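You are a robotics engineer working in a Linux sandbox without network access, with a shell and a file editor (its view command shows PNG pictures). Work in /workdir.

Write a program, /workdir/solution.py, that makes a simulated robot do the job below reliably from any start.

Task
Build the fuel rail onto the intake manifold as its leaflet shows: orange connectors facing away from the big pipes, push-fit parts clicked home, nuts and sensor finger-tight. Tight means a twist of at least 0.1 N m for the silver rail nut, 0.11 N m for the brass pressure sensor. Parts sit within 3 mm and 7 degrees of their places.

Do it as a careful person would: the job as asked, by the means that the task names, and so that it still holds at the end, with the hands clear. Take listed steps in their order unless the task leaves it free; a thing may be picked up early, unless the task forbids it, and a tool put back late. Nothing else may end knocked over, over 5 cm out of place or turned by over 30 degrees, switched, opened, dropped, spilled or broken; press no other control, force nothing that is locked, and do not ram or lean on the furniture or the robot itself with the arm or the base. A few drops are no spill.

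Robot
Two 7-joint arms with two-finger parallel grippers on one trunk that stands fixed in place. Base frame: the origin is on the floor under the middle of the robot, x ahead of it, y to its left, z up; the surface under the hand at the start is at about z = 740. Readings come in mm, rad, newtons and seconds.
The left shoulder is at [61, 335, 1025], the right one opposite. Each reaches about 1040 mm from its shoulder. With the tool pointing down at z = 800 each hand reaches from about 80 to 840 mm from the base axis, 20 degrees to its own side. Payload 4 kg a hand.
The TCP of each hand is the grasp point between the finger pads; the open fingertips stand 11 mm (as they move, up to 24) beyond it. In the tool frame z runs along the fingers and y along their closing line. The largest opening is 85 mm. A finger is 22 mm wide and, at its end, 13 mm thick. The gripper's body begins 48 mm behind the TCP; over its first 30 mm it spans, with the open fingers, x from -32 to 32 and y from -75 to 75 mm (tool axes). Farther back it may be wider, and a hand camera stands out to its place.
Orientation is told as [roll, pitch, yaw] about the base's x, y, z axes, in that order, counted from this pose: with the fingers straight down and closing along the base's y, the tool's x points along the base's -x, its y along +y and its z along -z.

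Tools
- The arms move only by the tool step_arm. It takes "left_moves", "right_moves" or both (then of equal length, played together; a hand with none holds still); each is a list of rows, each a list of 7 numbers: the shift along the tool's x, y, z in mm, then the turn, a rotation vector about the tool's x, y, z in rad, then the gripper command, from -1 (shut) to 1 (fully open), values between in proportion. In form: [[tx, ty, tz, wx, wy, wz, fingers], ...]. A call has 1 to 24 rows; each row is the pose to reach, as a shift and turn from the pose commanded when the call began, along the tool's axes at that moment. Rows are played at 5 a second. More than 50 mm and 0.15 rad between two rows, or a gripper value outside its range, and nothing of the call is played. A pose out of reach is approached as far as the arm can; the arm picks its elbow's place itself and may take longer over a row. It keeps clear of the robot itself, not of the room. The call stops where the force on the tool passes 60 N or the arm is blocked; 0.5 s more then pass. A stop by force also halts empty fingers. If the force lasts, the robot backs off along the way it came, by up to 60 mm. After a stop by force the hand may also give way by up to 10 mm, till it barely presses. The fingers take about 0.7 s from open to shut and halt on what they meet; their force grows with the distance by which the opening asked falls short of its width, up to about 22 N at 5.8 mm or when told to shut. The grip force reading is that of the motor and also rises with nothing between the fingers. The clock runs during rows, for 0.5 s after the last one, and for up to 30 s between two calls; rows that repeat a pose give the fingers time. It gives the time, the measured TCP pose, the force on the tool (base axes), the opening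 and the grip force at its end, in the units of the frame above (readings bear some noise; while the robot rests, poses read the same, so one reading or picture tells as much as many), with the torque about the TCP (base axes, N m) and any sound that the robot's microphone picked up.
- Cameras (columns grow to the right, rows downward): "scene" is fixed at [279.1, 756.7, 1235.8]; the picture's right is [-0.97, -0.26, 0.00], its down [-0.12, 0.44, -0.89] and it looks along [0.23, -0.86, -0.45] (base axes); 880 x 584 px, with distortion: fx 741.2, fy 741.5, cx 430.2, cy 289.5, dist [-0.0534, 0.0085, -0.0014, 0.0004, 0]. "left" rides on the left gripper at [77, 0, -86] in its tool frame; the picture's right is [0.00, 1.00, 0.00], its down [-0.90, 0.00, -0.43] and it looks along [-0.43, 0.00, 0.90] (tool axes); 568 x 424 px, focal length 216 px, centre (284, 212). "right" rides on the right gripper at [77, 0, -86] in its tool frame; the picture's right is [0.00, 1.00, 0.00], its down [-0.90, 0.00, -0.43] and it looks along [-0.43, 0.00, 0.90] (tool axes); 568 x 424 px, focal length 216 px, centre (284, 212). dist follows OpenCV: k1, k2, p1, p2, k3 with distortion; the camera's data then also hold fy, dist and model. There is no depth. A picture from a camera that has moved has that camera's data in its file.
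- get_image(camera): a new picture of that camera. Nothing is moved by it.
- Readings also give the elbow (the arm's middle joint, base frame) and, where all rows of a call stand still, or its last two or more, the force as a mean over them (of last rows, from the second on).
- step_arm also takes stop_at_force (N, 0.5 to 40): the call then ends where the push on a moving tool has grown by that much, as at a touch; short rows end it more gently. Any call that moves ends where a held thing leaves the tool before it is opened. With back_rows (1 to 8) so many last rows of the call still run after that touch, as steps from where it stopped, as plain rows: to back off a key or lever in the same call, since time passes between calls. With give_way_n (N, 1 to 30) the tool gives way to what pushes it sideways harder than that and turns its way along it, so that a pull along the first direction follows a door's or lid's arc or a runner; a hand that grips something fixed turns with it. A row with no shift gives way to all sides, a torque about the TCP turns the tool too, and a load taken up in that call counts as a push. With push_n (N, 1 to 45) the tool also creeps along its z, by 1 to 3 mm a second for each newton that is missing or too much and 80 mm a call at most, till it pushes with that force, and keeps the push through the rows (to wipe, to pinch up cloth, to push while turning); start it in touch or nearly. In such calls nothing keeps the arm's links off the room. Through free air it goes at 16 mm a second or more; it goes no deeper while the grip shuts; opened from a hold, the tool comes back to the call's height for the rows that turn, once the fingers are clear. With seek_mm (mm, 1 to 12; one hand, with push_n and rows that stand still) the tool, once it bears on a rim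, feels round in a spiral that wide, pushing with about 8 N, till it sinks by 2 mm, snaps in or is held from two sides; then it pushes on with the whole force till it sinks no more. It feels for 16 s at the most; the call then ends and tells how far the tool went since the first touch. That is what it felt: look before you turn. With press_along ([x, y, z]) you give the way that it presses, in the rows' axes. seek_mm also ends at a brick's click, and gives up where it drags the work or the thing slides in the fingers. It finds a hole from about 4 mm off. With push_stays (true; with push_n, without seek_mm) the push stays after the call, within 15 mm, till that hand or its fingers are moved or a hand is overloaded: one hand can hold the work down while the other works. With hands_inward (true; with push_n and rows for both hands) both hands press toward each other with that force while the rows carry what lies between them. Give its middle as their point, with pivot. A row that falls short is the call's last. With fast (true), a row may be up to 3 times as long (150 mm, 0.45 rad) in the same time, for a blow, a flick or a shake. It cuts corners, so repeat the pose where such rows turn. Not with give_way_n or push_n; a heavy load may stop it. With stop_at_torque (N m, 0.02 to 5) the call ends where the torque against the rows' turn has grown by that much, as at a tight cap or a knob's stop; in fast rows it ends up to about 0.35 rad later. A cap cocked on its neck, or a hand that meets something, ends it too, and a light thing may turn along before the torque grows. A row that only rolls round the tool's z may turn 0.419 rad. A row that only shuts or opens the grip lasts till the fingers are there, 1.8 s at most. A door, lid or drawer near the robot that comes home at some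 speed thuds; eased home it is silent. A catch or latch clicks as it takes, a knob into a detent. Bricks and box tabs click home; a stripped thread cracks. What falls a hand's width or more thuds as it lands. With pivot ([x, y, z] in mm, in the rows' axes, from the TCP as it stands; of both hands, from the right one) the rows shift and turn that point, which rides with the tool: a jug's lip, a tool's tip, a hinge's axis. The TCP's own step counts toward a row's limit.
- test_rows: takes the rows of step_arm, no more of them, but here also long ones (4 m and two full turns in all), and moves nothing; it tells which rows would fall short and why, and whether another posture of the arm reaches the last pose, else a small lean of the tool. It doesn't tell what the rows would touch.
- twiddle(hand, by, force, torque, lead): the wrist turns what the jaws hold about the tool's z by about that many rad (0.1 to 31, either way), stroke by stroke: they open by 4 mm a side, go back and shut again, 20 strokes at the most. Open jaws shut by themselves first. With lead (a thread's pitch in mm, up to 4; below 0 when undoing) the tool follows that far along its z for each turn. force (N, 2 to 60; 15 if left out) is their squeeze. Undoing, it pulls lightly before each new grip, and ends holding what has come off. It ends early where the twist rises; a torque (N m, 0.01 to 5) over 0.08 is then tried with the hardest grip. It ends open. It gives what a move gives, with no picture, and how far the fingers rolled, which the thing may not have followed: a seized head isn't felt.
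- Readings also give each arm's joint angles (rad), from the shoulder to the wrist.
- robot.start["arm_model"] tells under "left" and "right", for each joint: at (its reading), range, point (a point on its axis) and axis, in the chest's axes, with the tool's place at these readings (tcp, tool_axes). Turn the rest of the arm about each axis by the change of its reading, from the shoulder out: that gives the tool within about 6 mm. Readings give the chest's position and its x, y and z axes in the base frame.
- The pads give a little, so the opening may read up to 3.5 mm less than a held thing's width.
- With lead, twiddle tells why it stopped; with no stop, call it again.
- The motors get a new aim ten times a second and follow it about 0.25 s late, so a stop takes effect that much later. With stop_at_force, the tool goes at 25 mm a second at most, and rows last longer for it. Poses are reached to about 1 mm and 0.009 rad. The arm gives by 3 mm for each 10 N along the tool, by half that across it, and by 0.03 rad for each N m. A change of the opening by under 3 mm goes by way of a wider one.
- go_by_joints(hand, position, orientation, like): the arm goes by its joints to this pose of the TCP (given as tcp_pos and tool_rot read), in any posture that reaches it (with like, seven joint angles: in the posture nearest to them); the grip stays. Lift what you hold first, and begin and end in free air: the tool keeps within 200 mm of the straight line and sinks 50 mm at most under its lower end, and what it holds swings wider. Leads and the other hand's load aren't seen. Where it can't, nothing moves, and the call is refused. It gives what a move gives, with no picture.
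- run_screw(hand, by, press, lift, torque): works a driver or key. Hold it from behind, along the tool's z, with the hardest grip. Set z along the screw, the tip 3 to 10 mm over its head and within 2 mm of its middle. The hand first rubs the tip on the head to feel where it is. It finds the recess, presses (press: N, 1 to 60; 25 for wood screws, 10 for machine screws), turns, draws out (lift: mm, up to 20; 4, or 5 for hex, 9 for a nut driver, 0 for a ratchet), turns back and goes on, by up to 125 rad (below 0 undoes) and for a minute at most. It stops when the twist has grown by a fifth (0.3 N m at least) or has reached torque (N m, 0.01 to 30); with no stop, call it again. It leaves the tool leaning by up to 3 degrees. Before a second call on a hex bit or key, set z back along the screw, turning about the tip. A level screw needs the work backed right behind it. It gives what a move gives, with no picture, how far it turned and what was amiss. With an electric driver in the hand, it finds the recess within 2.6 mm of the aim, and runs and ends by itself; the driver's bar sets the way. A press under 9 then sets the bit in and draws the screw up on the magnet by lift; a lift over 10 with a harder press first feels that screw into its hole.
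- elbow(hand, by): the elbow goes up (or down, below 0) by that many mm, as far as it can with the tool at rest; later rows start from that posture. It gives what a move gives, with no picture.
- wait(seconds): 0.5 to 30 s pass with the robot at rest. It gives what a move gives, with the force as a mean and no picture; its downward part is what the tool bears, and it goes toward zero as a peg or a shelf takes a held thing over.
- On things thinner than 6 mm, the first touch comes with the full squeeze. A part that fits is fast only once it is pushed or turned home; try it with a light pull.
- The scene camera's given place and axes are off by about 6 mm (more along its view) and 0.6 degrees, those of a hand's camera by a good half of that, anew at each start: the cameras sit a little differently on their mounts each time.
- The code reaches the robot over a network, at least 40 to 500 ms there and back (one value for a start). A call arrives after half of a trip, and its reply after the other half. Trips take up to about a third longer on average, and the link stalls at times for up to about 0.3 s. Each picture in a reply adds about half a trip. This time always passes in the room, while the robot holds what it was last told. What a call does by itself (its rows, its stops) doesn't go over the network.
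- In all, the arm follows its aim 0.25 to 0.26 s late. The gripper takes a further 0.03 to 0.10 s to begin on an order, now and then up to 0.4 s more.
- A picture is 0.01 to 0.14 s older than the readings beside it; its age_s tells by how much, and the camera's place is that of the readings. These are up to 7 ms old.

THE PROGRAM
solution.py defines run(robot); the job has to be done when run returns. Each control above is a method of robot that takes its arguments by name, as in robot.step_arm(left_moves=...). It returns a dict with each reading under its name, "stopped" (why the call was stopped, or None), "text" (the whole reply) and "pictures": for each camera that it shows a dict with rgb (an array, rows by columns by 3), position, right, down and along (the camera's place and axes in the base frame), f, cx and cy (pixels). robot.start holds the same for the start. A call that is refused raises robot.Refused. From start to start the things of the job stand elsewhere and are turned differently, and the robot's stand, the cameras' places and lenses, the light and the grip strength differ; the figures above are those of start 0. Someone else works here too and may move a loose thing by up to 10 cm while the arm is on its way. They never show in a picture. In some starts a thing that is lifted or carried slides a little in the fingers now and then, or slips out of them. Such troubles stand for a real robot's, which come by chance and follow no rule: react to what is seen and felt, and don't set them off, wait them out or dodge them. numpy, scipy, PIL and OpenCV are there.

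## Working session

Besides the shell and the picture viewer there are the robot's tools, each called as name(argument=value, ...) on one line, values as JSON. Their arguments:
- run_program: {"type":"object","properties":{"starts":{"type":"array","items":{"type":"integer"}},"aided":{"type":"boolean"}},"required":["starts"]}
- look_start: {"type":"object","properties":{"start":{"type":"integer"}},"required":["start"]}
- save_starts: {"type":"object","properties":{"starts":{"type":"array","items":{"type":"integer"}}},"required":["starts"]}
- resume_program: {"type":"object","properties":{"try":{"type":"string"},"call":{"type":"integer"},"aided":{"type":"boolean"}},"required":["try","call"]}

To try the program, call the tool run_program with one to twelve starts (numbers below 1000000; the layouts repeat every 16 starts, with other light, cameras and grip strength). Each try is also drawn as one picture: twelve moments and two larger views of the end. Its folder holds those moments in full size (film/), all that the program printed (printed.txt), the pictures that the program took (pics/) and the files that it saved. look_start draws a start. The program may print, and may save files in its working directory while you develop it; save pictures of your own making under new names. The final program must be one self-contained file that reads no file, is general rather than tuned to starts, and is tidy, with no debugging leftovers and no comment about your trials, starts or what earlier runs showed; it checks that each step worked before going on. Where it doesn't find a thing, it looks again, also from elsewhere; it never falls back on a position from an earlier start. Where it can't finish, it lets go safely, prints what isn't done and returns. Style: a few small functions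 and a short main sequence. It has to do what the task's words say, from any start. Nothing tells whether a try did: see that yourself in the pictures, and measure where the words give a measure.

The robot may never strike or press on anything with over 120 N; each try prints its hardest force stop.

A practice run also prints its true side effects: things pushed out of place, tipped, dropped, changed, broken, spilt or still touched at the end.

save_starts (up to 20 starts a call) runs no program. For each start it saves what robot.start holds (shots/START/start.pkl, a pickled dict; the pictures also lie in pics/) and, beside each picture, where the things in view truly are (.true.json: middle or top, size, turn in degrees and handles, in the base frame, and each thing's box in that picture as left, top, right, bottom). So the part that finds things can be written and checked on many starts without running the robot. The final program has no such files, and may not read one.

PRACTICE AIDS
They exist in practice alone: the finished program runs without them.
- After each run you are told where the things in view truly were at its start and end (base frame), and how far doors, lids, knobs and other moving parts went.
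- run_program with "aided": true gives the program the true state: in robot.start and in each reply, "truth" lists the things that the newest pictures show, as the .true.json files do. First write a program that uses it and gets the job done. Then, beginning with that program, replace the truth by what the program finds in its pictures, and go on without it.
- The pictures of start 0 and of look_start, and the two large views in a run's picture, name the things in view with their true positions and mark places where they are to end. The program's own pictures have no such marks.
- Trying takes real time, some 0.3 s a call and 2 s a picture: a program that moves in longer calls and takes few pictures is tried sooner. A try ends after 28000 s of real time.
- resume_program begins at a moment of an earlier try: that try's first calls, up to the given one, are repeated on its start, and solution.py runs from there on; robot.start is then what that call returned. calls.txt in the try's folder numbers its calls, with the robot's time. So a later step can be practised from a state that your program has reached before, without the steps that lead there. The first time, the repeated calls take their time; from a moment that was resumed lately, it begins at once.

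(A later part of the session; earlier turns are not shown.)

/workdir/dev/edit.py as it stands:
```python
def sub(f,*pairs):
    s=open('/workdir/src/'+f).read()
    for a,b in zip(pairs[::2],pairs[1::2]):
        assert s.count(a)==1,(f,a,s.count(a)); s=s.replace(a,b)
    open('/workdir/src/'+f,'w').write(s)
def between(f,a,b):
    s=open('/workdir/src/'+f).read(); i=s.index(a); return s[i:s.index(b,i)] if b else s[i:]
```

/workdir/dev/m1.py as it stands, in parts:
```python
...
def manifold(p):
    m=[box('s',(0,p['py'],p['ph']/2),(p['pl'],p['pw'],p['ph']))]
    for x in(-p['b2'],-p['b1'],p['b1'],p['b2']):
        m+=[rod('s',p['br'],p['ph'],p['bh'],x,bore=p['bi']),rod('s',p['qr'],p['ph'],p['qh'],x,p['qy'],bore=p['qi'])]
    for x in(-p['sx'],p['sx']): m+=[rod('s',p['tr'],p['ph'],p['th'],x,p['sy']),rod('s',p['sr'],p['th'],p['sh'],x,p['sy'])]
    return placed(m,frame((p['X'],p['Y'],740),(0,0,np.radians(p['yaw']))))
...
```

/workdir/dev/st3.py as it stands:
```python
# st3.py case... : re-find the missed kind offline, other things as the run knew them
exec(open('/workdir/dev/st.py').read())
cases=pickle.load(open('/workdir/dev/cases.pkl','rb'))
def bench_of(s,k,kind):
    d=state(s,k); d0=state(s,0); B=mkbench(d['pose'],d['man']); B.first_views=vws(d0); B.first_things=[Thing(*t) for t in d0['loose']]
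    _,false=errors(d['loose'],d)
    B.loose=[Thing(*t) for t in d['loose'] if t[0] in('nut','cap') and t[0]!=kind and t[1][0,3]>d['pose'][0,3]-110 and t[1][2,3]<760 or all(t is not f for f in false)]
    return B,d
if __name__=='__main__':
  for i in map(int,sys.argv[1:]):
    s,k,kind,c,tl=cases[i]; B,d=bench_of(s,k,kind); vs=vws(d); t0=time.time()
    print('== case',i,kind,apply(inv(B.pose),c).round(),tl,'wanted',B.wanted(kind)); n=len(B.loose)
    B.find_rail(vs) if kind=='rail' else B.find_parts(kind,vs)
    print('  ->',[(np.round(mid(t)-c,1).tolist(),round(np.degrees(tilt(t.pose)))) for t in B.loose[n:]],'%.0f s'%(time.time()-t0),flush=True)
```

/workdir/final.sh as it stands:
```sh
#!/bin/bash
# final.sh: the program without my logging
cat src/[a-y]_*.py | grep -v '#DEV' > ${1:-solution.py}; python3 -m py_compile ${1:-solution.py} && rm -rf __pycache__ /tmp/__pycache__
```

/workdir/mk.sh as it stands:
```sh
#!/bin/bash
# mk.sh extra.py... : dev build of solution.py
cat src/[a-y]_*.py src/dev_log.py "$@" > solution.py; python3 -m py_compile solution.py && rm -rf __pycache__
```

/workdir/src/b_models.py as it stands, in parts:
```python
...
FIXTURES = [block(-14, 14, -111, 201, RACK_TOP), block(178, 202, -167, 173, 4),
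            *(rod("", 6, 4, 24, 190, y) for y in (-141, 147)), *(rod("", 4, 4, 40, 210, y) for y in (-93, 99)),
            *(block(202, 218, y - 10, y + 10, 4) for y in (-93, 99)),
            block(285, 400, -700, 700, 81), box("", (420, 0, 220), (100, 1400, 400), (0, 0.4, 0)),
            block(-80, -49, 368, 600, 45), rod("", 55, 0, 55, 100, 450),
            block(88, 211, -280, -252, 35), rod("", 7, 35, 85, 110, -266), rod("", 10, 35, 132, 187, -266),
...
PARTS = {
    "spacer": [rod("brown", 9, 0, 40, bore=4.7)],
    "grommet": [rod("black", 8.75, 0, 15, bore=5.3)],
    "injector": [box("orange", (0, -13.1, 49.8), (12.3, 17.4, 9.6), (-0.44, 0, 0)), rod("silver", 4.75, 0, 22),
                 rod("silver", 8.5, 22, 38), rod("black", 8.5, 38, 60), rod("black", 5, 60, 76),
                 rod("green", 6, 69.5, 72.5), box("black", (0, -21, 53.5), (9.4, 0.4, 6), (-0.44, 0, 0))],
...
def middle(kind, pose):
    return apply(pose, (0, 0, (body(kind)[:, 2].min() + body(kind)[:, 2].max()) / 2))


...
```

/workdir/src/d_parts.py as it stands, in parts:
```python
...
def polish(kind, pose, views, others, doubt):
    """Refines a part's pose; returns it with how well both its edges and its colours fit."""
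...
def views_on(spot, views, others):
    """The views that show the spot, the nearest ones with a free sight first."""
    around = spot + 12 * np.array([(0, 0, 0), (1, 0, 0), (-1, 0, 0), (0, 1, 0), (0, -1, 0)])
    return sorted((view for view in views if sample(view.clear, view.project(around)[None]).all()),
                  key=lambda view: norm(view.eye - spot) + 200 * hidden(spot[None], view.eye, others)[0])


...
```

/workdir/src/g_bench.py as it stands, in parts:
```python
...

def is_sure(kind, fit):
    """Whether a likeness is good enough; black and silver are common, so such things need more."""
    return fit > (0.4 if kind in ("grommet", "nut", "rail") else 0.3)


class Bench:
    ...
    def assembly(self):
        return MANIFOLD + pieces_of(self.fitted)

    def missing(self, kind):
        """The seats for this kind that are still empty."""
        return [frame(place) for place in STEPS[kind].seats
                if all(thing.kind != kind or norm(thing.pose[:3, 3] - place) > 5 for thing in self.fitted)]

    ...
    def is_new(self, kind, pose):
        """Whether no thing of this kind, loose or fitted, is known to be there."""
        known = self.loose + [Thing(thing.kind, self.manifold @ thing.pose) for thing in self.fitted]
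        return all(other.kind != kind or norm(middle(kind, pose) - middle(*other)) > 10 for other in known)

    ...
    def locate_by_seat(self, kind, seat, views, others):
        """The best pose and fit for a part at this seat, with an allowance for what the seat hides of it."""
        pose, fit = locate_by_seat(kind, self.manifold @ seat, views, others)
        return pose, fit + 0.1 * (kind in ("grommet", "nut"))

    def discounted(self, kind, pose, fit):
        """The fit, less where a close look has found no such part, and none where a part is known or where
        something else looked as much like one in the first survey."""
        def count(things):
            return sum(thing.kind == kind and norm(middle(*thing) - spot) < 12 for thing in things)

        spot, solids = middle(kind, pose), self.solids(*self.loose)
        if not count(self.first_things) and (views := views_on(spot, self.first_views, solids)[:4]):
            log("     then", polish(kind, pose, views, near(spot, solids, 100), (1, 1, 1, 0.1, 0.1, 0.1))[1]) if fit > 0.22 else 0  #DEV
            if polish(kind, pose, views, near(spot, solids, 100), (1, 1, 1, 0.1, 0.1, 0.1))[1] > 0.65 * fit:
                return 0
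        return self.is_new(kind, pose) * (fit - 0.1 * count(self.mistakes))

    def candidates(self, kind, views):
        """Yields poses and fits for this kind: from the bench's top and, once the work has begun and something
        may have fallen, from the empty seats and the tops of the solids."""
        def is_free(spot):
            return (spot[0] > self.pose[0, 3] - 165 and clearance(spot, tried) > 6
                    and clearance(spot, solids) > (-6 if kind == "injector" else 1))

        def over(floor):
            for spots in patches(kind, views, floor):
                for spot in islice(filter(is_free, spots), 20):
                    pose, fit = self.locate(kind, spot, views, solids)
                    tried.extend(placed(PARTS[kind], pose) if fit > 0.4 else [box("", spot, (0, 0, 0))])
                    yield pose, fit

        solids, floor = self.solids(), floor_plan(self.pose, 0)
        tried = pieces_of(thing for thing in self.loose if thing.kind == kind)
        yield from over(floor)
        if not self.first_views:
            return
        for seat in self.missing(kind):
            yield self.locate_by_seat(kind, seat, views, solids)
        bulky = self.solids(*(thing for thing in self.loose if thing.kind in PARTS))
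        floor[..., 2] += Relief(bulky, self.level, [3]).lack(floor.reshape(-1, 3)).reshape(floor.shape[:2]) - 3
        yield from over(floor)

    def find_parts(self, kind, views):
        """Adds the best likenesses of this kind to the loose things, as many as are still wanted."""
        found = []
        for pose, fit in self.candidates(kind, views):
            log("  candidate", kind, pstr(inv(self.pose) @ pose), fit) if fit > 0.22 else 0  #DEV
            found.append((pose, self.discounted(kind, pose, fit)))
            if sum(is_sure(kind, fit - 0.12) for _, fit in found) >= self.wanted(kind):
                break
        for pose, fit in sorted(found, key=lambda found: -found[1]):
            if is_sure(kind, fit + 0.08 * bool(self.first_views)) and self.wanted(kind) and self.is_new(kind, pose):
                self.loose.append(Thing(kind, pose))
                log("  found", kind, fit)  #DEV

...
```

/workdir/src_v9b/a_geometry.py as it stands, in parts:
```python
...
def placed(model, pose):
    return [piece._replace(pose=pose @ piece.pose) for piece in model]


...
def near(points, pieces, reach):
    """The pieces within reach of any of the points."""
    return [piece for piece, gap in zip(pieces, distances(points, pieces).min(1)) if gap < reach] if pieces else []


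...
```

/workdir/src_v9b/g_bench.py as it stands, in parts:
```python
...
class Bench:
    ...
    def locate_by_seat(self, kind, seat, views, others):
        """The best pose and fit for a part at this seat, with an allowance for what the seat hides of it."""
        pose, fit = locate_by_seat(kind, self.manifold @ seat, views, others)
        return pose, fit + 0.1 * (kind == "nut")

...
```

```bash
cd /workdir && python3 - <<'E'
exec(open('dev/edit.py').read())
sub('g_bench.py', between('g_bench.py','    def discounted(','    def candidates('), '''    def credence(self, kind, pose, fit):
        """The fit, more unless the first survey saw as much there and took it for something else, less where
        a close look has found no such part, and none where one is known already."""
        def count(things):
            return sum(thing.kind == kind and norm(middle(*thing) - spot) < 12 for thing in things)

        spot, solids = middle(kind, pose), self.solids(*self.loose)
        if views := views_on(spot, self.first_views, solids)[:4]:
            _, before = polish(kind, pose, views, near(spot, solids, 100), (1, 1, 1, 0.1, 0.1, 0.1))
            fit += 0.1 * (count(self.first_things) > 0 or before < 0.65 * fit)
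        return self.is_new(kind, pose) * (fit - 0.1 * count(self.mistakes))

''', 'self.discounted(kind, pose, fit)','self.credence(kind, pose, fit)',
'is_sure(kind, fit + 0.08 * bool(self.first_views))','is_sure(kind, fit)')
sub('g_bench.py','_, before = polish','_, at_first = polish','or before < 0.65','or at_first < 0.65')
E
(timeout 560 python3 dev/st3.py 0 3 4 6 7 8 10 11 12 14 15 17 18 21 2>&1 | grep -v "candidate\|then" > /tmp/o1 & timeout 560 python3 dev/st3.py 23 24 26 27 28 29 30 31 32 34 36 40 42 48 49 2>&1 | grep -v "candidate\|then" > /tmp/o2; wait; cat /tmp/o1 /tmp/o2 | tr '\n' ' ' | sed 's/== /\n/g' | cut -c1-220)
```

```text
case 0 grommet [ 87. 144.  28.] 0 wanted 1   found grommet 0.955   -> [([0.3, 0.4, 0.1], 0)] 11 s 
case 3 grommet [42. 97. 29.] 1 wanted 1   found grommet 0.432   -> [([-19.0, -38.8, -20.9], 90)] 27 s 
case 4 grommet [43. 91. 29.] 0 wanted 1   found grommet 0.606   -> [([-0.1, -0.7, 2.2], 30)] 9 s 
case 6 grommet [ 70. -44.  27.] 0 wanted 0   -> [] 1 s 
case 7 nut [105. -93. 122.] 0 wanted 2   found nut 0.919   found nut 0.733   -> [([-188.2, -104.2, -116.8], 0), ([0.2, 0.5, 0.3], 0)] 16 s 
case 8 grommet [  75. -145.   29.] 0 wanted 1   found grommet 0.922   -> [([0.1, -0.1, -0.1], 1)] 10 s 
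case 10 nut [110.  95. 124.] 0 wanted 2   found nut 0.649   found nut 0.414   -> [([0.6, 0.2, -0.3], 0), ([-118.0, 193.1, -115.9], 97)] 31 s 
case 11 grommet [ 27. 137.  10.] 90 wanted 1   found grommet 0.517   -> [([-9.0, -453.1, 41.7], 0)] 23 s 
case 12 grommet [  71. -142.   28.] 0 wanted 0   -> [] 1 s 
case 14 spacer [103. -93. 132.] 8 wanted 1   found spacer 0.49   -> [([2.3, -0.3, 1.0], 1)] 12 s 
case 15 injector [-24. 144.  11.] 69 wanted 1   found injector 0.634   -> [([-2.6, 0.3, 0.7], 68)] 70 s 
case 17 grommet [153.   7.  10.] 90 wanted 1   found grommet 0.668   -> [([-0.1, -0.2, -0.9], 89)] 1 s 
case 18 cap [273. -73.  10.] 0 wanted 2   found cap 0.813   found cap 0.312   -> [([-162.5, -141.1, -0.7], 0), ([-0.0, -0.4, -0.8], 0)] 4 s 
case 21 grommet [ 136. -191.   29.] 0 wanted 1   found grommet 0.963   -> [([-0.1, -0.0, -0.3], 1)] 9 s 
case 23 grommet [ 134. -191.   32.] 26 wanted 1   found grommet 0.638   -> [([0.4, -0.0, -0.2], 30)] 11 s 
case 24 nut [154.  -7.   9.] 93 wanted 1   found nut 0.435   -> [([-53.5, -137.3, 109.2], 31)] 32 s 
case 26 injector [ 32. 147.  20.] 115 wanted 1   found injector 0.4   -> [([5.8, -6.7, 6.3], 117)] 205 s 
case 27 nut [ 95.  48. 124.] 0 wanted 2   found nut 0.775   -> [([-0.1, -0.8, -0.6], 1)] 28 s 
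case 28 grommet [89.  9. 15.] 0 wanted 2   found grommet 0.723   found grommet 0.44   -> [([45.9, -200.0, 13.5], 2), ([41.0, -9.2, 15.3], 25)] 24 s 
case 29 grommet [ 83. 137.  30.] 16 wanted 1   found grommet 1.001   -> [([-0.5, -0.1, 0.2], 16)] 8 s 
case 30 grommet [ 82. 136.  28.] 0 wanted 0   -> [] 0 s 
case 31 grommet [  87. -150.   31.] 30 wanted 1   found grommet 0.536   -> [([-2.2, 189.5, -2.0], 24)] 8 s 
case 32 grommet [  89. -150.   31.] 41 wanted 1   found grommet 0.541   -> [([-5.0, 190.2, -1.5], 27)] 8 s 
case 34 grommet [84. 85. 16.] 90 wanted 1   -> [] 20 s 
case 36 grommet [99. 89. 16.] 90 wanted 1   found grommet 0.41   -> [([-83.7, -408.0, 38.7], 40)] 22 s 
case 40 grommet [68. 61. 30.] 17 wanted 1   found grommet 0.537   -> [([1.8, 95.2, -1.2], 25)] 9 s 
case 42 grommet [68. 60. 28.] 0 wanted 1   found grommet 0.411   -> [([-73.1, -457.0, -20.8], 0)] 24 s 
case 48 grommet [  91. -173.   31.] 20 wanted 1   found grommet 0.946   -> [([0.3, 0.3, -0.3], 21)] 10 s 
case 49 grommet [  92. -172.   28.] 0 wanted 0   -> [] 1 s 
```

```bash
cd /workdir && python3 - <<'E'
exec(open('dev/edit.py').read())
sub('g_bench.py','fit + 0.1 * (kind in ("grommet", "nut"))','fit + 0.1 * (kind == "nut")',
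'''        for seat in self.missing(kind):
            yield self.locate_by_seat(kind, seat, views, solids)
        bulky = self.solids(*(thing for thing in self.loose if thing.kind in PARTS))
''','''        seated = [self.locate_by_seat(kind, seat, views, solids) for seat in self.missing(kind)]
        yield from sorted(seated, key=lambda found: -found[1])
        bulky = placed(FIXTURES[:1], self.pose) + placed(self.assembly(), self.manifold)
''','from the empty seats and the tops of the solids."""','from the empty seats and the tops of the rack and the manifold."""')
E
(timeout 560 python3 dev/st3.py 0 3 4 7 8 10 11 14 17 18 21 2>&1 | grep -v "candidate\|then" > /tmp/o1 & timeout 560 python3 dev/st3.py 23 24 27 28 29 31 32 34 36 40 42 48 2>&1 | grep -v "candidate\|then" > /tmp/o2; wait; cat /tmp/o1 /tmp/o2 | tr '\n' ' ' | sed 's/== /\n/g' | cut -c1-220)
```

```text
case 0 grommet [ 87. 144.  28.] 0 wanted 1   found grommet 0.855   -> [([0.3, 0.4, 0.1], 0)] 13 s 
case 3 grommet [42. 97. 29.] 1 wanted 1   found grommet 0.432   -> [([-19.0, -38.8, -20.9], 90)] 25 s 
case 4 grommet [43. 91. 29.] 0 wanted 1   found grommet 0.506   -> [([-0.1, -0.7, 2.2], 30)] 24 s 
case 7 nut [105. -93. 122.] 0 wanted 2   found nut 0.931   found nut 0.735   -> [([-188.2, -104.2, -116.8], 0), ([0.2, 0.5, 0.3], 0)] 15 s 
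case 8 grommet [  75. -145.   29.] 0 wanted 1   found grommet 0.822   -> [([0.1, -0.1, -0.1], 1)] 9 s 
case 10 nut [110.  95. 124.] 0 wanted 2   found nut 0.67   found nut 0.426   -> [([0.6, 0.2, -0.3], 0), ([-117.9, 193.1, -115.8], 97)] 34 s 
case 11 grommet [ 27. 137.  10.] 90 wanted 1   found grommet 0.478   -> [([-1.1, -0.8, -1.1], 90)] 21 s 
case 14 spacer [103. -93. 132.] 8 wanted 1   found spacer 0.493   -> [([2.3, -0.3, 1.0], 1)] 10 s 
case 17 grommet [153.   7.  10.] 90 wanted 1   found grommet 0.737   -> [([-0.1, -0.3, -1.2], 90)] 2 s 
case 18 cap [273. -73.  10.] 0 wanted 2   found cap 0.791   found cap 0.305   -> [([-162.5, -141.1, -0.7], 0), ([0.3, -0.4, -0.7], 0)] 5 s 
case 21 grommet [ 136. -191.   29.] 0 wanted 1   found grommet 0.863   -> [([-0.1, -0.0, -0.3], 1)] 15 s 
case 23 grommet [ 134. -191.   32.] 26 wanted 1   found grommet 0.538   -> [([0.4, -0.0, -0.2], 30)] 13 s 
case 24 nut [154.  -7.   9.] 93 wanted 1   found nut 0.435   -> [([-53.5, -137.3, 109.2], 31)] 36 s 
case 27 nut [ 95.  48. 124.] 0 wanted 2   found nut 0.775   -> [([-0.1, -0.8, -0.6], 1)] 37 s 
case 28 grommet [89.  9. 15.] 0 wanted 2   found grommet 0.623   -> [([45.9, -200.0, 13.5], 2)] 25 s 
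case 29 grommet [ 83. 137.  30.] 16 wanted 1   found grommet 0.901   -> [([-0.5, -0.1, 0.2], 16)] 10 s 
case 31 grommet [  87. -150.   31.] 30 wanted 1   found grommet 0.949   -> [([0.2, -0.9, -0.5], 30)] 10 s 
case 32 grommet [  89. -150.   31.] 41 wanted 1   found grommet 0.672   -> [([-0.0, -0.2, -0.4], 34)] 11 s 
case 34 grommet [84. 85. 16.] 90 wanted 1   -> [] 22 s 
case 36 grommet [99. 89. 16.] 90 wanted 1   -> [] 28 s 
case 40 grommet [68. 61. 30.] 17 wanted 1   found grommet 0.879   -> [([-0.4, -0.2, -0.1], 17)] 11 s 
case 42 grommet [68. 60. 28.] 0 wanted 1   -> [] 23 s 
case 48 grommet [  91. -173.   31.] 20 wanted 1   found grommet 0.846   -> [([0.3, 0.3, -0.3], 21)] 10 s 
```

```bash
cd /workdir && rm -rf src_v9 && cp -r src src_v9 && ./mk.sh && python3 -m pyflakes solution.py 2>/dev/null | head; ./final.sh /tmp/final.py; awk 'length>120' /tmp/final.py | head; wc -l /tmp/final.py; df -h /workdir | tail -1; free -m
```

```text
1718 /tmp/final.py
/dev/vda        252G   14G   68G  17% /
               total        used        free      shared  buff/cache   available
Mem:            3987         396        3093          13         747        3591
Swap:              0           0           0
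```

run_program(starts=[84,90,80,83,69,86,87,89,91,93,78,95])

```text
start 84: the program ran to its end; ended at 1706 s after 686 calls; force stops 0; side effects: none; picture: runs/030_start84/film.png
truly, at the start (base frame, mm): intake manifold middle [594.0, 84.0, 803.0], turned -91.0 degrees; fuel rail middle [696.0, 128.0, 766.0], turned 89.0 degrees; injector grommet middle [381.0, 223.0, 747.0], turned -32.0 degrees; injector grommet middle [470.0, 329.0, 747.0], turned 147.0 degrees; injector grommet middle [431.0, 3.0, 747.0], turned 109.0 degrees; injector grommet middle [398.0, 179.0, 747.0], turned -178.0 degrees; rail spacer middle [391.0, 48.0, 760.0], turned -134.0 degrees; rail spacer middle [498.0, -84.0, 760.0], turned -124.0 degrees; brass pressure sensor middle [379.0, 4.0, 760.0], turned 58.0 degrees; red pulse damper middle [404.0, -99.0, 756.0], turned 110.0 degrees; fuel injector middle [432.0, 122.0, 748.0], turned -113.0 degrees; fuel injector middle [668.0, 357.0, 748.0], turned 2.0 degrees; fuel injector middle [570.0, 341.0, 748.0], turned -88.0 degrees; fuel injector middle [438.0, 233.0, 751.0], turned -32.0 degrees; silver rail nut middle [451.0, -88.0, 745.0], turned 25.0 degrees; yellow dust cap middle [442.0, 197.0, 747.0], turned 163.0 degrees
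truly, at the end (base frame, mm): intake manifold middle [594.0, 84.0, 803.0], turned -91.0 degrees; fuel rail middle [586.0, 84.0, 845.0], turned -91.0 degrees; injector grommet middle [567.0, 37.0, 768.0], turned -43.0 degrees; injector grommet middle [572.0, 229.0, 768.0], turned 161.0 degrees; injector grommet middle [564.0, -59.0, 768.0], turned 90.0 degrees; injector grommet middle [569.0, 133.0, 768.0], turned -160.0 degrees; rail spacer middle [603.0, 180.0, 825.0], turned -133.0 degrees; rail spacer middle [599.0, -12.0, 825.0], turned -125.0 degrees; brass pressure sensor middle [567.0, 50.0, 872.0], turned 71.0 degrees; red pulse damper middle [569.0, 125.0, 868.0], turned 89.0 degrees; fuel injector middle [564.0, 229.0, 792.0], turned -91.0 degrees; fuel injector middle [561.0, 133.0, 792.0], turned -93.0 degrees; fuel injector middle [559.0, 37.0, 792.0], turned -92.0 degrees; fuel injector middle [556.0, -59.0, 792.0], turned -93.0 degrees; silver rail nut middle [604.0, 180.0, 855.0], turned 30.0 degrees; yellow dust cap middle [564.0, -67.0, 865.0], turned -151.0 degrees

start 90: the program ran to its end; ended at 1612 s after 609 calls; force stops 0; side effects: none; picture: runs/030_start90/film.png
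truly, at the start (base frame, mm): intake manifold middle [590.0, -2.0, 803.0], turned -88.0 degrees; fuel rail middle [693.0, 3.0, 778.0], turned -90.0 degrees; injector grommet middle [512.0, -20.0, 747.0], turned 159.0 degrees; injector grommet middle [586.0, 248.0, 747.0], turned 141.0 degrees; injector grommet middle [514.0, 65.0, 747.0], turned 6.0 degrees; injector grommet middle [402.0, -179.0, 747.0], turned -153.0 degrees; rail spacer middle [446.0, 241.0, 760.0], turned -73.0 degrees; rail spacer middle [370.0, 224.0, 760.0], turned -123.0 degrees; brass pressure sensor middle [465.0, -199.0, 760.0], turned -90.0 degrees; red pulse damper middle [437.0, -131.0, 757.0], turned 167.0 degrees; fuel injector middle [540.0, 82.0, 755.0], turned 72.0 degrees; fuel injector middle [401.0, -26.0, 748.0], turned 90.0 degrees; fuel injector middle [483.0, 308.0, 748.0], turned 132.0 degrees; fuel injector middle [389.0, 81.0, 748.0], turned 125.0 degrees; silver rail nut middle [438.0, 20.0, 745.0], turned 161.0 degrees; yellow dust cap middle [510.0, -162.0, 749.0], turned 116.0 degrees
truly, at the end (base frame, mm): intake manifold middle [590.0, -2.0, 803.0], turned -88.0 degrees; fuel rail middle [582.0, -2.0, 845.0], turned -88.0 degrees; injector grommet middle [559.0, 141.0, 768.0], turned -4.0 degrees; injector grommet middle [566.0, -51.0, 768.0], turned 128.0 degrees; injector grommet middle [562.0, 45.0, 768.0], turned -128.0 degrees; injector grommet middle [569.0, -146.0, 768.0], turned -160.0 degrees; rail spacer middle [595.0, 95.0, 825.0], turned -111.0 degrees; rail spacer middle [602.0, -97.0, 825.0], turned 134.0 degrees; brass pressure sensor middle [566.0, -38.0, 872.0], turned -77.0 degrees; red pulse damper middle [563.0, 37.0, 868.0], turned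 153.0 degrees; fuel injector middle [555.0, 45.0, 792.0], turned -90.0 degrees; fuel injector middle [558.0, -51.0, 792.0], turned -87.0 degrees; fuel injector middle [551.0, 141.0, 792.0], turned -89.0 degrees; fuel injector middle [562.0, -147.0, 792.0], turned -87.0 degrees; silver rail nut middle [601.0, -97.0, 855.0], turned 113.0 degrees; yellow dust cap middle [559.0, 149.0, 865.0], turned 75.0 degrees

start 80: the program ran to its end; ended at 1908 s after 618 calls; force stops 0; side effects: none; picture: runs/030_start80/film.png
truly, at the start (base frame, mm): intake manifold middle [550.0, 1.0, 803.0], turned -90.0 degrees; fuel rail middle [643.0, 3.0, 778.0], turned -90.0 degrees; injector grommet middle [381.0, 195.0, 747.0], turned 130.0 degrees; injector grommet middle [358.0, -10.0, 747.0], turned -179.0 degrees; injector grommet middle [432.0, -204.0, 747.0], turned 174.0 degrees; injector grommet middle [435.0, 254.0, 747.0], turned 137.0 degrees; rail spacer middle [362.0, -83.0, 760.0], turned -148.0 degrees; rail spacer middle [480.0, -284.0, 760.0], turned -66.0 degrees; brass pressure sensor middle [330.0, -221.0, 760.0], turned 144.0 degrees; red pulse damper middle [368.0, 144.0, 757.0], turned -89.0 degrees; fuel injector middle [360.0, 92.0, 748.0], turned 178.0 degrees; fuel injector middle [495.0, 240.0, 748.0], turned -167.0 degrees; fuel injector middle [322.0, 183.0, 748.0], turned -150.0 degrees; fuel injector middle [699.0, 7.0, 748.0], turned 0.0 degrees; silver rail nut middle [381.0, -201.0, 745.0], turned 9.0 degrees; yellow dust cap middle [478.0, -6.0, 749.0], turned 65.0 degrees
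truly, at the end (base frame, mm): intake manifold middle [550.0, 1.0, 803.0], turned -90.0 degrees; fuel rail middle [543.0, 0.0, 845.0], turned -90.0 degrees; injector grommet middle [525.0, -48.0, 768.0], turned 54.0 degrees; injector grommet middle [524.0, 144.0, 768.0], turned -165.0 degrees; injector grommet middle [526.0, -143.0, 768.0], turned 146.0 degrees; injector grommet middle [525.0, 49.0, 768.0], turned 168.0 degrees; rail spacer middle [558.0, 96.0, 825.0], turned -122.0 degrees; rail spacer middle [559.0, -95.0, 825.0], turned -45.0 degrees; brass pressure sensor middle [525.0, -35.0, 872.0], turned 175.0 degrees; red pulse damper middle [525.0, 40.0, 868.0], turned -90.0 degrees; fuel injector middle [517.0, 48.0, 792.0], turned -89.0 degrees; fuel injector middle [518.0, -144.0, 792.0], turned -91.0 degrees; fuel injector middle [516.0, 144.0, 792.0], turned -89.0 degrees; fuel injector middle [517.0, -48.0, 792.0], turned -88.0 degrees; silver rail nut middle [558.0, 97.0, 855.0], turned -24.0 degrees; yellow dust cap middle [524.0, 152.0, 865.0], turned 129.0 degrees

start 83: the program ran to its end; ended at 2382 s after 828 calls; force stops 0; side effects: none; picture: runs/030_start83/film.png
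truly, at the start (base frame, mm): intake manifold middle [582.0, 103.0, 803.0], turned -90.0 degrees; fuel rail middle [706.0, 136.0, 766.0], turned 92.0 degrees; injector grommet middle [364.0, 353.0, 747.0], turned -40.0 degrees; injector grommet middle [459.0, 365.0, 747.0], turned 95.0 degrees; injector grommet middle [389.0, 134.0, 747.0], turned -170.0 degrees; injector grommet middle [557.0, 333.0, 748.0], turned 153.0 degrees; rail spacer middle [576.0, -112.0, 760.0], turned -164.0 degrees; rail spacer middle [533.0, -143.0, 760.0], turned 29.0 degrees; brass pressure sensor middle [415.0, -138.0, 760.0], turned -135.0 degrees; red pulse damper middle [455.0, -68.0, 757.0], turned 54.0 degrees; fuel injector middle [442.0, 293.0, 748.0], turned -4.0 degrees; fuel injector middle [408.0, 47.0, 748.0], turned 166.0 degrees; fuel injector middle [362.0, 203.0, 748.0], turned -89.0 degrees; fuel injector middle [536.0, 309.0, 748.0], turned 104.0 degrees; silver rail nut middle [653.0, 96.0, 745.0], turned -36.0 degrees; yellow dust cap middle [401.0, -25.0, 749.0], turned -22.0 degrees
truly, at the end (base frame, mm): intake manifold middle [582.0, 103.0, 803.0], turned -90.0 degrees; fuel rail middle [574.0, 102.0, 845.0], turned -90.0 degrees; injector grommet middle [556.0, 150.0, 768.0], turned -21.0 degrees; injector grommet middle [557.0, 55.0, 768.0], turned 74.0 degrees; injector grommet middle [556.0, -41.0, 768.0], turned 145.0 degrees; injector grommet middle [556.0, 247.0, 768.0], turned -123.0 degrees; rail spacer middle [590.0, 199.0, 825.0], turned -103.0 degrees; rail spacer middle [590.0, 6.0, 825.0], turned 29.0 degrees; brass pressure sensor middle [556.0, 67.0, 872.0], turned -127.0 degrees; red pulse damper middle [556.0, 142.0, 868.0],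 turned 55.0 degrees; fuel injector middle [549.0, 55.0, 792.0], turned -90.0 degrees; fuel injector middle [548.0, 151.0, 792.0], turned -89.0 degrees; fuel injector middle [548.0, 247.0, 792.0], turned -89.0 degrees; fuel injector middle [549.0, -41.0, 792.0], turned -90.0 degrees; yellow dust cap middle [555.0, 254.0, 865.0], turned 5.0 degrees; silver rail nut middle [590.0, 7.0, 855.0], turned 38.0 degrees

start 69: the program ran to its end; ended at 2239 s after 747 calls; force stops 0; side effects: none; picture: runs/030_start69/film.png
truly, at the start (base frame, mm): intake manifold middle [532.0, 52.0, 803.0], turned -90.0 degrees; fuel rail middle [643.0, 53.0, 778.0], turned -90.0 degrees; injector grommet middle [315.0, 176.0, 747.0], turned -155.0 degrees; injector grommet middle [478.0, 302.0, 747.0], turned -100.0 degrees; injector grommet middle [331.0, 35.0, 747.0], turned 65.0 degrees; injector grommet middle [347.0, -167.0, 747.0], turned -51.0 degrees; rail spacer middle [334.0, -123.0, 760.0], turned -100.0 degrees; rail spacer middle [381.0, 131.0, 760.0], turned -60.0 degrees; brass pressure sensor middle [409.0, -80.0, 760.0], turned -116.0 degrees; red pulse damper middle [375.0, 192.0, 757.0], turned 110.0 degrees; fuel injector middle [362.0, 303.0, 748.0], turned 58.0 degrees; fuel injector middle [345.0, 287.0, 748.0], turned -145.0 degrees; fuel injector middle [607.0, 299.0, 748.0], turned -124.0 degrees; fuel injector middle [367.0, -19.0, 748.0], turned -80.0 degrees; silver rail nut middle [406.0, -158.0, 745.0], turned 55.0 degrees; yellow dust cap middle [512.0, -158.0, 749.0], turned 1.0 degrees
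truly, at the end (base frame, mm): intake manifold middle [532.0, 53.0, 803.0], turned -90.0 degrees; fuel rail middle [524.0, 52.0, 845.0], turned -90.0 degrees; injector grommet middle [505.0, -91.0, 768.0], turned 165.0 degrees; injector grommet middle [507.0, 100.0, 768.0], turned -91.0 degrees; injector grommet middle [506.0, 196.0, 768.0], turned -8.0 degrees; rail spacer middle [540.0, -44.0, 825.0], turned -69.0 degrees; brass pressure sensor middle [506.0, 17.0, 872.0], turned -29.0 degrees; red pulse damper middle [507.0, 92.0, 868.0], turned 96.0 degrees; fuel injector middle [498.0, -92.0, 792.0], turned -88.0 degrees; fuel injector middle [498.0, 100.0, 792.0], turned -90.0 degrees; fuel injector middle [498.0, 4.0, 792.0], turned -88.0 degrees; fuel injector middle [498.0, 196.0, 792.0], turned -88.0 degrees; yellow dust cap middle [506.0, -100.0, 865.0], turned 158.0 degrees; silver rail nut middle [540.0, -43.0, 855.0], turned 101.0 degrees; yellow dust cap middle [507.0, 204.0, 865.0], turned -166.0 degrees; pump cover bolt middle [375.0, 515.0, 758.0], turned -90.0 degrees

start 86: the program ran to its end; ended at 2214 s after 950 calls; force stops 0; side effects: none; picture: runs/030_start86/film.png
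truly, at the start (base frame, mm): intake manifold middle [529.0, 57.0, 803.0], turned 83.0 degrees; fuel rail middle [643.0, 53.0, 778.0], turned -90.0 degrees; injector grommet middle [600.0, 279.0, 747.0], turned 150.0 degrees; injector grommet middle [322.0, 59.0, 747.0], turned -39.0 degrees; injector grommet middle [388.0, 62.0, 747.0], turned 77.0 degrees; injector grommet middle [492.0, -195.0, 747.0], turned -127.0 degrees; rail spacer middle [352.0, -134.0, 760.0], turned 139.0 degrees; rail spacer middle [335.0, -64.0, 760.0], turned -71.0 degrees; brass pressure sensor middle [400.0, -130.0, 760.0], turned 151.0 degrees; red pulse damper middle [325.0, 99.0, 756.0], turned -46.0 degrees; fuel injector middle [351.0, 275.0, 748.0], turned 68.0 degrees; fuel injector middle [366.0, 324.0, 748.0], turned 97.0 degrees; fuel injector middle [315.0, 137.0, 748.0], turned -101.0 degrees; fuel injector middle [382.0, 136.0, 748.0], turned 53.0 degrees; silver rail nut middle [366.0, 0.0, 745.0], turned 98.0 degrees; yellow dust cap middle [708.0, -23.0, 749.0], turned 15.0 degrees
truly, at the end (base frame, mm): intake manifold middle [529.0, 57.0, 803.0], turned 83.0 degrees; fuel rail middle [537.0, 56.0, 845.0], turned 83.0 degrees; injector grommet middle [572.0, 197.0, 768.0], turned -140.0 degrees; injector grommet middle [549.0, 6.0, 768.0], turned -76.0 degrees; injector grommet middle [560.0, 102.0, 768.0], turned 74.0 degrees; injector grommet middle [537.0, -89.0, 768.0], turned -177.0 degrees; rail spacer middle [509.0, -38.0, 825.0], turned 155.0 degrees; brass pressure sensor middle [559.0, 89.0, 872.0], turned 41.0 degrees; red pulse damper middle [550.0, 14.0, 868.0], turned -22.0 degrees; fuel injector middle [568.0, 100.0, 792.0], turned 81.0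 degrees; fuel injector middle [556.0, 5.0, 792.0], turned 83.0 degrees; fuel injector middle [545.0, -90.0, 792.0], turned 84.0 degrees; fuel injector middle [579.0, 196.0, 792.0], turned 83.0 degrees; silver rail nut middle [532.0, 153.0, 855.0], turned 123.0 degrees; yellow dust cap middle [537.0, -97.0, 865.0], turned -19.0 degrees; silver rail nut middle [509.0, -37.0, 855.0], turned 59.0 degrees

start 87: the program ran to its end; ended at 2682 s after 846 calls; force stops 0; side effects: none; picture: runs/030_start87/film.png
truly, at the start (base frame, mm): intake manifold middle [595.0, -34.0, 803.0], turned -92.0 degrees; fuel rail middle [693.0, -47.0, 778.0], turned -90.0 degrees; injector grommet middle [377.0, -110.0, 747.0], turned -55.0 degrees; injector grommet middle [381.0, -231.0, 747.0], turned 45.0 degrees; injector grommet middle [604.0, 177.0, 747.0], turned 169.0 degrees; injector grommet middle [513.0, -193.0, 747.0], turned -21.0 degrees; rail spacer middle [461.0, 17.0, 760.0], turned 141.0 degrees; rail spacer middle [376.0, -23.0, 760.0], turned 170.0 degrees; brass pressure sensor middle [378.0, 113.0, 760.0], turned -6.0 degrees; red pulse damper middle [436.0, -35.0, 757.0], turned -143.0 degrees; fuel injector middle [390.0, 14.0, 748.0], turned 74.0 degrees; fuel injector middle [444.0, -185.0, 748.0], turned -17.0 degrees; fuel injector middle [403.0, 239.0, 748.0], turned 44.0 degrees; fuel injector middle [414.0, 88.0, 751.0], turned 165.0 degrees; silver rail nut middle [379.0, 80.0, 745.0], turned 75.0 degrees; yellow dust cap middle [439.0, -265.0, 749.0], turned -119.0 degrees
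truly, at the end (base frame, mm): intake manifold middle [598.0, -34.0, 803.0], turned -91.0 degrees; fuel rail middle [590.0, -34.0, 845.0], turned -91.0 degrees; injector grommet middle [573.0, 14.0, 768.0], turned 16.0 degrees; injector grommet middle [571.0, -81.0, 768.0], turned 17.0 degrees; injector grommet middle [576.0, 110.0, 768.0], turned -167.0 degrees; injector grommet middle [569.0, -178.0, 768.0], turned -9.0 degrees; rail spacer middle [604.0, -131.0, 825.0], turned 159.0 degrees; rail spacer middle [608.0, 61.0, 825.0], turned -178.0 degrees; brass pressure sensor middle [378.0, 113.0, 760.0], turned -6.0 degrees; red pulse damper middle [436.0, -35.0, 757.0], turned -143.0 degrees; fuel injector middle [561.0, -178.0, 792.0], turned -91.0 degrees; fuel injector middle [563.0, -82.0, 792.0], turned -89.0 degrees; fuel injector middle [565.0, 15.0, 792.0], turned -92.0 degrees; fuel injector middle [567.0, 110.0, 792.0], turned -91.0 degrees; silver rail nut middle [604.0, -131.0, 855.0], turned 11.0 degrees; yellow dust cap middle [481.0, -192.0, 749.0], turned -123.0 degrees
Stopped: the nut is not home. Not fitted: nut, nut, damper, sensor, cap, cap

start 89: the program ran to its end; ended at 2078 s after 918 calls; force stops 0; side effects: none; picture: runs/030_start89/film.png
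truly, at the start (base frame, mm): intake manifold middle [546.0, 43.0, 803.0], turned -89.0 degrees; fuel rail middle [643.0, 53.0, 778.0], turned -90.0 degrees; injector grommet middle [562.0, 256.0, 747.0], turned 96.0 degrees; injector grommet middle [590.0, 308.0, 747.0], turned 36.0 degrees; injector grommet middle [373.0, 122.0, 747.0], turned -70.0 degrees; injector grommet middle [382.0, -41.0, 747.0], turned -131.0 degrees; rail spacer middle [420.0, 295.0, 760.0], turned -172.0 degrees; rail spacer middle [427.0, -99.0, 760.0], turned -176.0 degrees; brass pressure sensor middle [363.0, 193.0, 760.0], turned -8.0 degrees; red pulse damper middle [374.0, 41.0, 759.0], turned 178.0 degrees; fuel injector middle [324.0, 253.0, 748.0], turned 116.0 degrees; fuel injector middle [465.0, 294.0, 748.0], turned -3.0 degrees; fuel injector middle [401.0, 51.0, 748.0], turned -142.0 degrees; fuel injector middle [485.0, 48.0, 749.0], turned 0.0 degrees; silver rail nut middle [339.0, -23.0, 745.0], turned 148.0 degrees; yellow dust cap middle [311.0, 193.0, 749.0], turned -6.0 degrees
truly, at the end (base frame, mm): intake manifold middle [547.0, 43.0, 803.0], turned -89.0 degrees; fuel rail middle [539.0, 43.0, 845.0], turned -89.0 degrees; injector grommet middle [518.0, 186.0, 768.0], turned 139.0 degrees; injector grommet middle [520.0, 90.0, 768.0], turned 69.0 degrees; injector grommet middle [522.0, -5.0, 768.0], turned -52.0 degrees; injector grommet middle [524.0, -101.0, 768.0], turned -161.0 degrees; rail spacer middle [557.0, -53.0, 825.0], turned 146.0 degrees; brass pressure sensor middle [522.0, 8.0, 872.0], turned -25.0 degrees; red pulse damper middle [520.0, 83.0, 868.0], turned -6.0 degrees; fuel injector middle [510.0, 186.0, 792.0], turned -88.0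 degrees; fuel injector middle [512.0, 90.0, 792.0], turned -87.0 degrees; fuel injector middle [514.0, -6.0, 792.0], turned -89.0 degrees; fuel injector middle [516.0, -102.0, 792.0], turned -89.0 degrees; yellow dust cap middle [518.0, 195.0, 865.0], turned -21.0 degrees; silver rail nut middle [556.0, -53.0, 855.0], turned 39.0 degrees; yellow dust cap middle [524.0, -109.0, 865.0], turned 11.0 degrees

start 91: the program ran to its end; ended at 2593 s after 1054 calls; force stops 0; side effects: none; picture: runs/030_start91/film.png
truly, at the start (base frame, mm): intake manifold middle [532.0, 102.0, 803.0], turned -90.0 degrees; fuel rail middle [686.0, 55.0, 766.0], turned -91.0 degrees; injector grommet middle [342.0, 257.0, 747.0], turned -100.0 degrees; injector grommet middle [633.0, 301.0, 747.0], turned 128.0 degrees; injector grommet middle [339.0, 25.0, 747.0], turned 175.0 degrees; injector grommet middle [349.0, 214.0, 747.0], turned 69.0 degrees; rail spacer middle [485.0, -124.0, 760.0], turned -134.0 degrees; rail spacer middle [596.0, -118.0, 760.0], turned 136.0 degrees; brass pressure sensor middle [406.0, 11.0, 760.0], turned -42.0 degrees; red pulse damper middle [407.0, -63.0, 757.0], turned -123.0 degrees; fuel injector middle [329.0, 126.0, 748.0], turned -127.0 degrees; fuel injector middle [414.0, 351.0, 748.0], turned -69.0 degrees; fuel injector middle [322.0, -47.0, 748.0], turned -66.0 degrees; fuel injector middle [457.0, 27.0, 782.0], turned -176.0 degrees; silver rail nut middle [391.0, -129.0, 745.0], turned -107.0 degrees; yellow dust cap middle [385.0, 60.0, 749.0], turned 39.0 degrees
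truly, at the end (base frame, mm): intake manifold middle [531.0, 102.0, 803.0], turned -90.0 degrees; fuel rail middle [669.0, 59.0, 768.0], turned -88.0 degrees; injector grommet middle [505.0, -41.0, 768.0], turned -146.0 degrees; injector grommet middle [505.0, 151.0, 768.0], turned 143.0 degrees; injector grommet middle [506.0, 247.0, 768.0], turned -161.0 degrees; injector grommet middle [504.0, 55.0, 768.0], turned -21.0 degrees; rail spacer middle [538.0, 6.0, 825.0], turned -129.0 degrees; rail spacer middle [539.0, 198.0, 825.0], turned -175.0 degrees; brass pressure sensor middle [406.0, 11.0, 760.0], turned -42.0 degrees; red pulse damper middle [407.0, -63.0, 757.0], turned -123.0 degrees; fuel injector middle [497.0, -41.0, 792.0], turned -90.0 degrees; fuel injector middle [497.0, 55.0, 792.0], turned -90.0 degrees; fuel injector middle [498.0, 247.0, 792.0], turned -91.0 degrees; fuel injector middle [498.0, 150.0, 792.0], turned -89.0 degrees; silver rail nut middle [391.0, -129.0, 745.0], turned -107.0 degrees; yellow dust cap middle [385.0, 60.0, 749.0], turned 39.0 degrees
Stopped: the fingers met something beside the rail. Not fitted: rail, nut, nut, damper, sensor, cap, cap

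start 93: the program ran to its end; ended at 1866 s after 617 calls; force stops 0; side effects: none; picture: runs/030_start93/film.png
truly, at the start (base frame, mm): intake manifold middle [529.0, 112.0, 803.0], turned -91.0 degrees; fuel rail middle [643.0, 103.0, 778.0], turned -90.0 degrees; injector grommet middle [414.0, 348.0, 747.0], turned 49.0 degrees; injector grommet middle [393.0, 296.0, 747.0], turned -7.0 degrees; injector grommet middle [402.0, -71.0, 747.0], turned -160.0 degrees; injector grommet middle [339.0, -118.0, 747.0], turned 158.0 degrees; rail spacer middle [323.0, 364.0, 760.0], turned 88.0 degrees; rail spacer middle [353.0, -69.0, 760.0], turned -40.0 degrees; brass pressure sensor middle [636.0, -115.0, 751.0], turned 143.0 degrees; red pulse damper middle [322.0, 206.0, 757.0], turned 17.0 degrees; fuel injector middle [494.0, 346.0, 748.0], turned 77.0 degrees; fuel injector middle [336.0, 28.0, 748.0], turned -110.0 degrees; fuel injector middle [387.0, 140.0, 748.0], turned 148.0 degrees; fuel injector middle [305.0, 135.0, 748.0], turned 94.0 degrees; silver rail nut middle [426.0, -114.0, 745.0], turned 27.0 degrees; yellow dust cap middle [596.0, -60.0, 747.0], turned 19.0 degrees
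truly, at the end (base frame, mm): intake manifold middle [529.0, 112.0, 803.0], turned -91.0 degrees; fuel rail middle [520.0, 112.0, 845.0], turned -91.0 degrees; injector grommet middle [504.0, 255.0, 768.0], turned 41.0 degrees; injector grommet middle [503.0, 64.0, 768.0], turned -30.0 degrees; injector grommet middle [502.0, -32.0, 768.0], turned -88.0 degrees; injector grommet middle [504.0, 160.0, 768.0], turned -134.0 degrees; rail spacer middle [538.0, 207.0, 825.0], turned 142.0 degrees; rail spacer middle [535.0, 15.0, 825.0], turned -21.0 degrees; brass pressure sensor middle [502.0, 78.0, 872.0], turned 147.0 degrees; red pulse damper middle [503.0, 153.0, 868.0], turned -58.0 degrees; fuel injector middle [495.0, 64.0, 792.0], turned -92.0 degrees; fuel injector middle [496.0, 160.0, 792.0], turned -92.0 degrees; fuel injector middle [494.0, -32.0, 792.0], turned -90.0 degrees; fuel injector middle [497.0, 256.0, 792.0], turned -90.0 degrees; silver rail nut middle [538.0, 208.0, 855.0], turned 68.0 degrees; yellow dust cap middle [504.0, 265.0, 865.0], turned 177.0 degrees

start 78: the program ran to its end; ended at 1925 s after 663 calls; force stops 0; side effects: none; picture: runs/030_start78/film.png
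truly, at the start (base frame, mm): intake manifold middle [477.0, -41.0, 803.0], turned -92.0 degrees; fuel rail middle [593.0, -47.0, 778.0], turned -90.0 degrees; injector grommet middle [397.0, 197.0, 747.0], turned -146.0 degrees; injector grommet middle [308.0, -204.0, 747.0], turned -134.0 degrees; injector grommet middle [379.0, -256.0, 747.0], turned -99.0 degrees; injector grommet middle [315.0, -63.0, 747.0], turned 116.0 degrees; rail spacer middle [318.0, -257.0, 760.0], turned 17.0 degrees; rail spacer middle [287.0, 13.0, 760.0], turned -20.0 degrees; brass pressure sensor middle [344.0, -4.0, 760.0], turned -154.0 degrees; red pulse damper middle [288.0, 77.0, 757.0], turned -104.0 degrees; fuel injector middle [279.0, 152.0, 748.0], turned 43.0 degrees; fuel injector middle [321.0, 190.0, 748.0], turned 175.0 degrees; fuel injector middle [333.0, 126.0, 748.0], turned 18.0 degrees; fuel injector middle [292.0, -131.0, 748.0], turned -60.0 degrees; silver rail nut middle [397.0, -175.0, 745.0], turned -112.0 degrees; yellow dust cap middle [656.0, 77.0, 749.0], turned 143.0 degrees
truly, at the end (base frame, mm): intake manifold middle [477.0, -41.0, 803.0], turned -92.0 degrees; fuel rail middle [469.0, -41.0, 845.0], turned -92.0 degrees; injector grommet middle [450.0, -88.0, 768.0], turned 153.0 degrees; injector grommet middle [457.0, 104.0, 768.0], turned -89.0 degrees; injector grommet middle [453.0, 8.0, 768.0], turned -124.0 degrees; injector grommet middle [446.0, -183.0, 768.0], turned -170.0 degrees; rail spacer middle [488.0, 54.0, 825.0], turned 44.0 degrees; rail spacer middle [481.0, -136.0, 825.0], turned -50.0 degrees; brass pressure sensor middle [450.0, -75.0, 872.0], turned 71.0 degrees; red pulse damper middle [453.0, 0.0, 868.0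], turned -120.0 degrees; fuel injector middle [445.0, 8.0, 792.0], turned -91.0 degrees; fuel injector middle [438.0, -183.0, 792.0], turned -93.0 degrees; fuel injector middle [449.0, 104.0, 792.0], turned -92.0 degrees; fuel injector middle [442.0, -88.0, 792.0], turned -91.0 degrees; yellow dust cap middle [457.0, 112.0, 865.0], turned -179.0 degrees; silver rail nut middle [489.0, 55.0, 855.0], turned 74.0 degrees

start 95: the program ran to its end; ended at 2343 s after 845 calls; force stops 0; side effects: none; picture: runs/030_start95/film.png
truly, at the start (base frame, mm): intake manifold middle [546.0, -28.0, 803.0], turned -87.0 degrees; fuel rail middle [688.0, -54.0, 766.0], turned 91.0 degrees; injector grommet middle [316.0, 30.0, 747.0], turned 106.0 degrees; injector grommet middle [360.0, -7.0, 748.0], turned -8.0 degrees; injector grommet middle [381.0, 153.0, 747.0], turned -162.0 degrees; injector grommet middle [338.0, 194.0, 747.0], turned 178.0 degrees; rail spacer middle [596.0, 251.0, 760.0], turned -30.0 degrees; rail spacer middle [422.0, -180.0, 760.0], turned -81.0 degrees; brass pressure sensor middle [376.0, -127.0, 760.0], turned 121.0 degrees; red pulse damper middle [357.0, -234.0, 757.0], turned 176.0 degrees; fuel injector middle [423.0, 236.0, 748.0], turned -61.0 degrees; fuel injector middle [352.0, 252.0, 748.0], turned 65.0 degrees; fuel injector middle [326.0, 78.0, 748.0], turned 129.0 degrees; fuel injector middle [386.0, 4.0, 752.0], turned -21.0 degrees; silver rail nut middle [352.0, -59.0, 745.0], turned -169.0 degrees; yellow dust cap middle [460.0, -172.0, 749.0], turned -118.0 degrees
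truly, at the end (base frame, mm): intake manifold middle [545.0, -28.0, 803.0], turned -87.0 degrees; fuel rail middle [538.0, -28.0, 845.0], turned -87.0 degrees; injector grommet middle [522.0, -78.0, 768.0], turned 65.0 degrees; injector grommet middle [513.0, 115.0, 768.0], turned 1.0 degrees; injector grommet middle [517.0, 18.0, 768.0], turned -177.0 degrees; injector grommet middle [526.0, -174.0, 768.0], turned 120.0 degrees; rail spacer middle [549.0, 68.0, 825.0], turned -39.0 degrees; rail spacer middle [558.0, -124.0, 825.0], turned -101.0 degrees; brass pressure sensor middle [522.0, -64.0, 872.0], turned 161.0 degrees; red pulse damper middle [518.0, 11.0, 868.0], turned -150.0 degrees; fuel injector middle [510.0, 18.0, 792.0], turned -87.0 degrees; fuel injector middle [519.0, -173.0, 792.0], turned -89.0 degrees; fuel injector middle [505.0, 114.0, 792.0], turned -87.0 degrees; fuel injector middle [514.0, -78.0, 792.0], turned -88.0 degrees; silver rail nut middle [549.0, 68.0, 855.0], turned -164.0 degrees; yellow dust cap middle [513.0, 123.0, 865.0], turned -7.0 degrees
```

```bash
cd /workdir; cat sm.sh lg.sh; for s in 84 90 80 83 69 86 87 89 91 93 78 95; do echo "== $s: $(grep -c SURVEY runs/030_start$s/log.txt) surveys"; grep -h "TROUBLE" runs/030_start$s/log.txt | sort | uniq -c; done
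```

```text
#!/bin/bash
# sm.sh RUN_startN: the story of a try
sed -E "s/^  (#[0-9]+) .*'heard': '([^']*)'.*/HEARD \1 \2/" runs/$1/log.txt | grep -E "^(TROUBLE|PRESS|  press|HEARD|CHECK|  tight|ASIDE|  push|TAKE|EXAMINE|SURVEY|UNWIND|CYCLE|DROPPED|MISSED|FALSE|NOWAY|LANDED|WANTED|CRASH)" | cut -c1-${2:-130}
#!/bin/bash
# lg.sh RUN_startN [from] [width]: compact log
tail -n +${2:-1} runs/$1/log.txt | sed -E "s/; the commanded pose[^\"']*//g; s/stopped in row ([0-9]+) \((left|right) hand\): the force on the tool changed by as much as was asked/STOP\1/; s/, 'stopped in row.*//; s/'stopped': //; s/ Mz -?0\.0[012]? / /; s/F \[-?[01]\.[0-9], -?[01]\.[0-9], -?[01]\.[0-9]\]//; s/, /,/g; s/  +/ /g" | cut -c1-${3:-260}
== 84: 3 surveys
      1 TROUBLE no nut is in sight
      1 TROUBLE the fingers did not shut on the nut
== 90: 2 surveys
      1 TROUBLE the right hand did not get through: stopped in row 10 (right hand): the held thing left the tool; the commanded pose is now the measured one
== 80: 2 surveys
      1 TROUBLE the fingers did not shut on the injector
== 83: 3 surveys
      1 TROUBLE the injector is not home
      1 TROUBLE the left hand did not get through: stopped in row 1 (left hand): the held thing left the tool; the commanded pose is now the measured one
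== 69: 2 surveys
      1 TROUBLE the injector is not home
== 86: 5 surveys
      1 TROUBLE stopped in row 7 (left hand): the held thing left the tool; the commanded pose is now the measured one
      1 TROUBLE the damper found no way in
      1 TROUBLE the injector is not home
      1 TROUBLE the left hand did not get through: stopped in row 1 (left hand): the held thing left the tool; the commanded pose is now the measured one
== 87: 8 surveys
      4 TROUBLE stopped in row 6 (right hand): the held thing left the tool; the commanded pose is now the measured one
      3 TROUBLE the nut is not home
      1 TROUBLE the nut is stuck
== 89: 3 surveys
      1 TROUBLE the injector found no way in
      1 TROUBLE the left hand did not get through: stopped in row 8 (left hand): the held thing left the tool; the commanded pose is now the measured one
== 91: 12 surveys
      1 TROUBLE no injector is in sight
      1 TROUBLE no rail lies where one was seen
      1 TROUBLE stopped in row 7 (left hand): the held thing left the tool; the commanded pose is now the measured one
      1 TROUBLE the fingers did not shut on the rail
      4 TROUBLE the fingers met something beside the rail
      2 TROUBLE the injector is not home
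      1 TROUBLE the left hand did not get through: stopped in row 6 (left hand): the held thing left the tool; the commanded pose is now the measured one
      1 TROUBLE the right hand did not get through: stopped in row 10 (right hand): the held thing left the tool; the commanded pose is now the measured one
== 93: 1 surveys
== 78: 1 surveys
== 95: 5 surveys
      1 TROUBLE the fingers did not shut on the grommet
      1 TROUBLE the injector is not home
      1 TROUBLE the right hand did not get through: stopped in row 15 (right hand): the held thing left the tool; the commanded pose is now the measured one
      1 TROUBLE the right hand did not get through: stopped in row 7 (right hand): the held thing left the tool; the commanded pose is now the measured one
```

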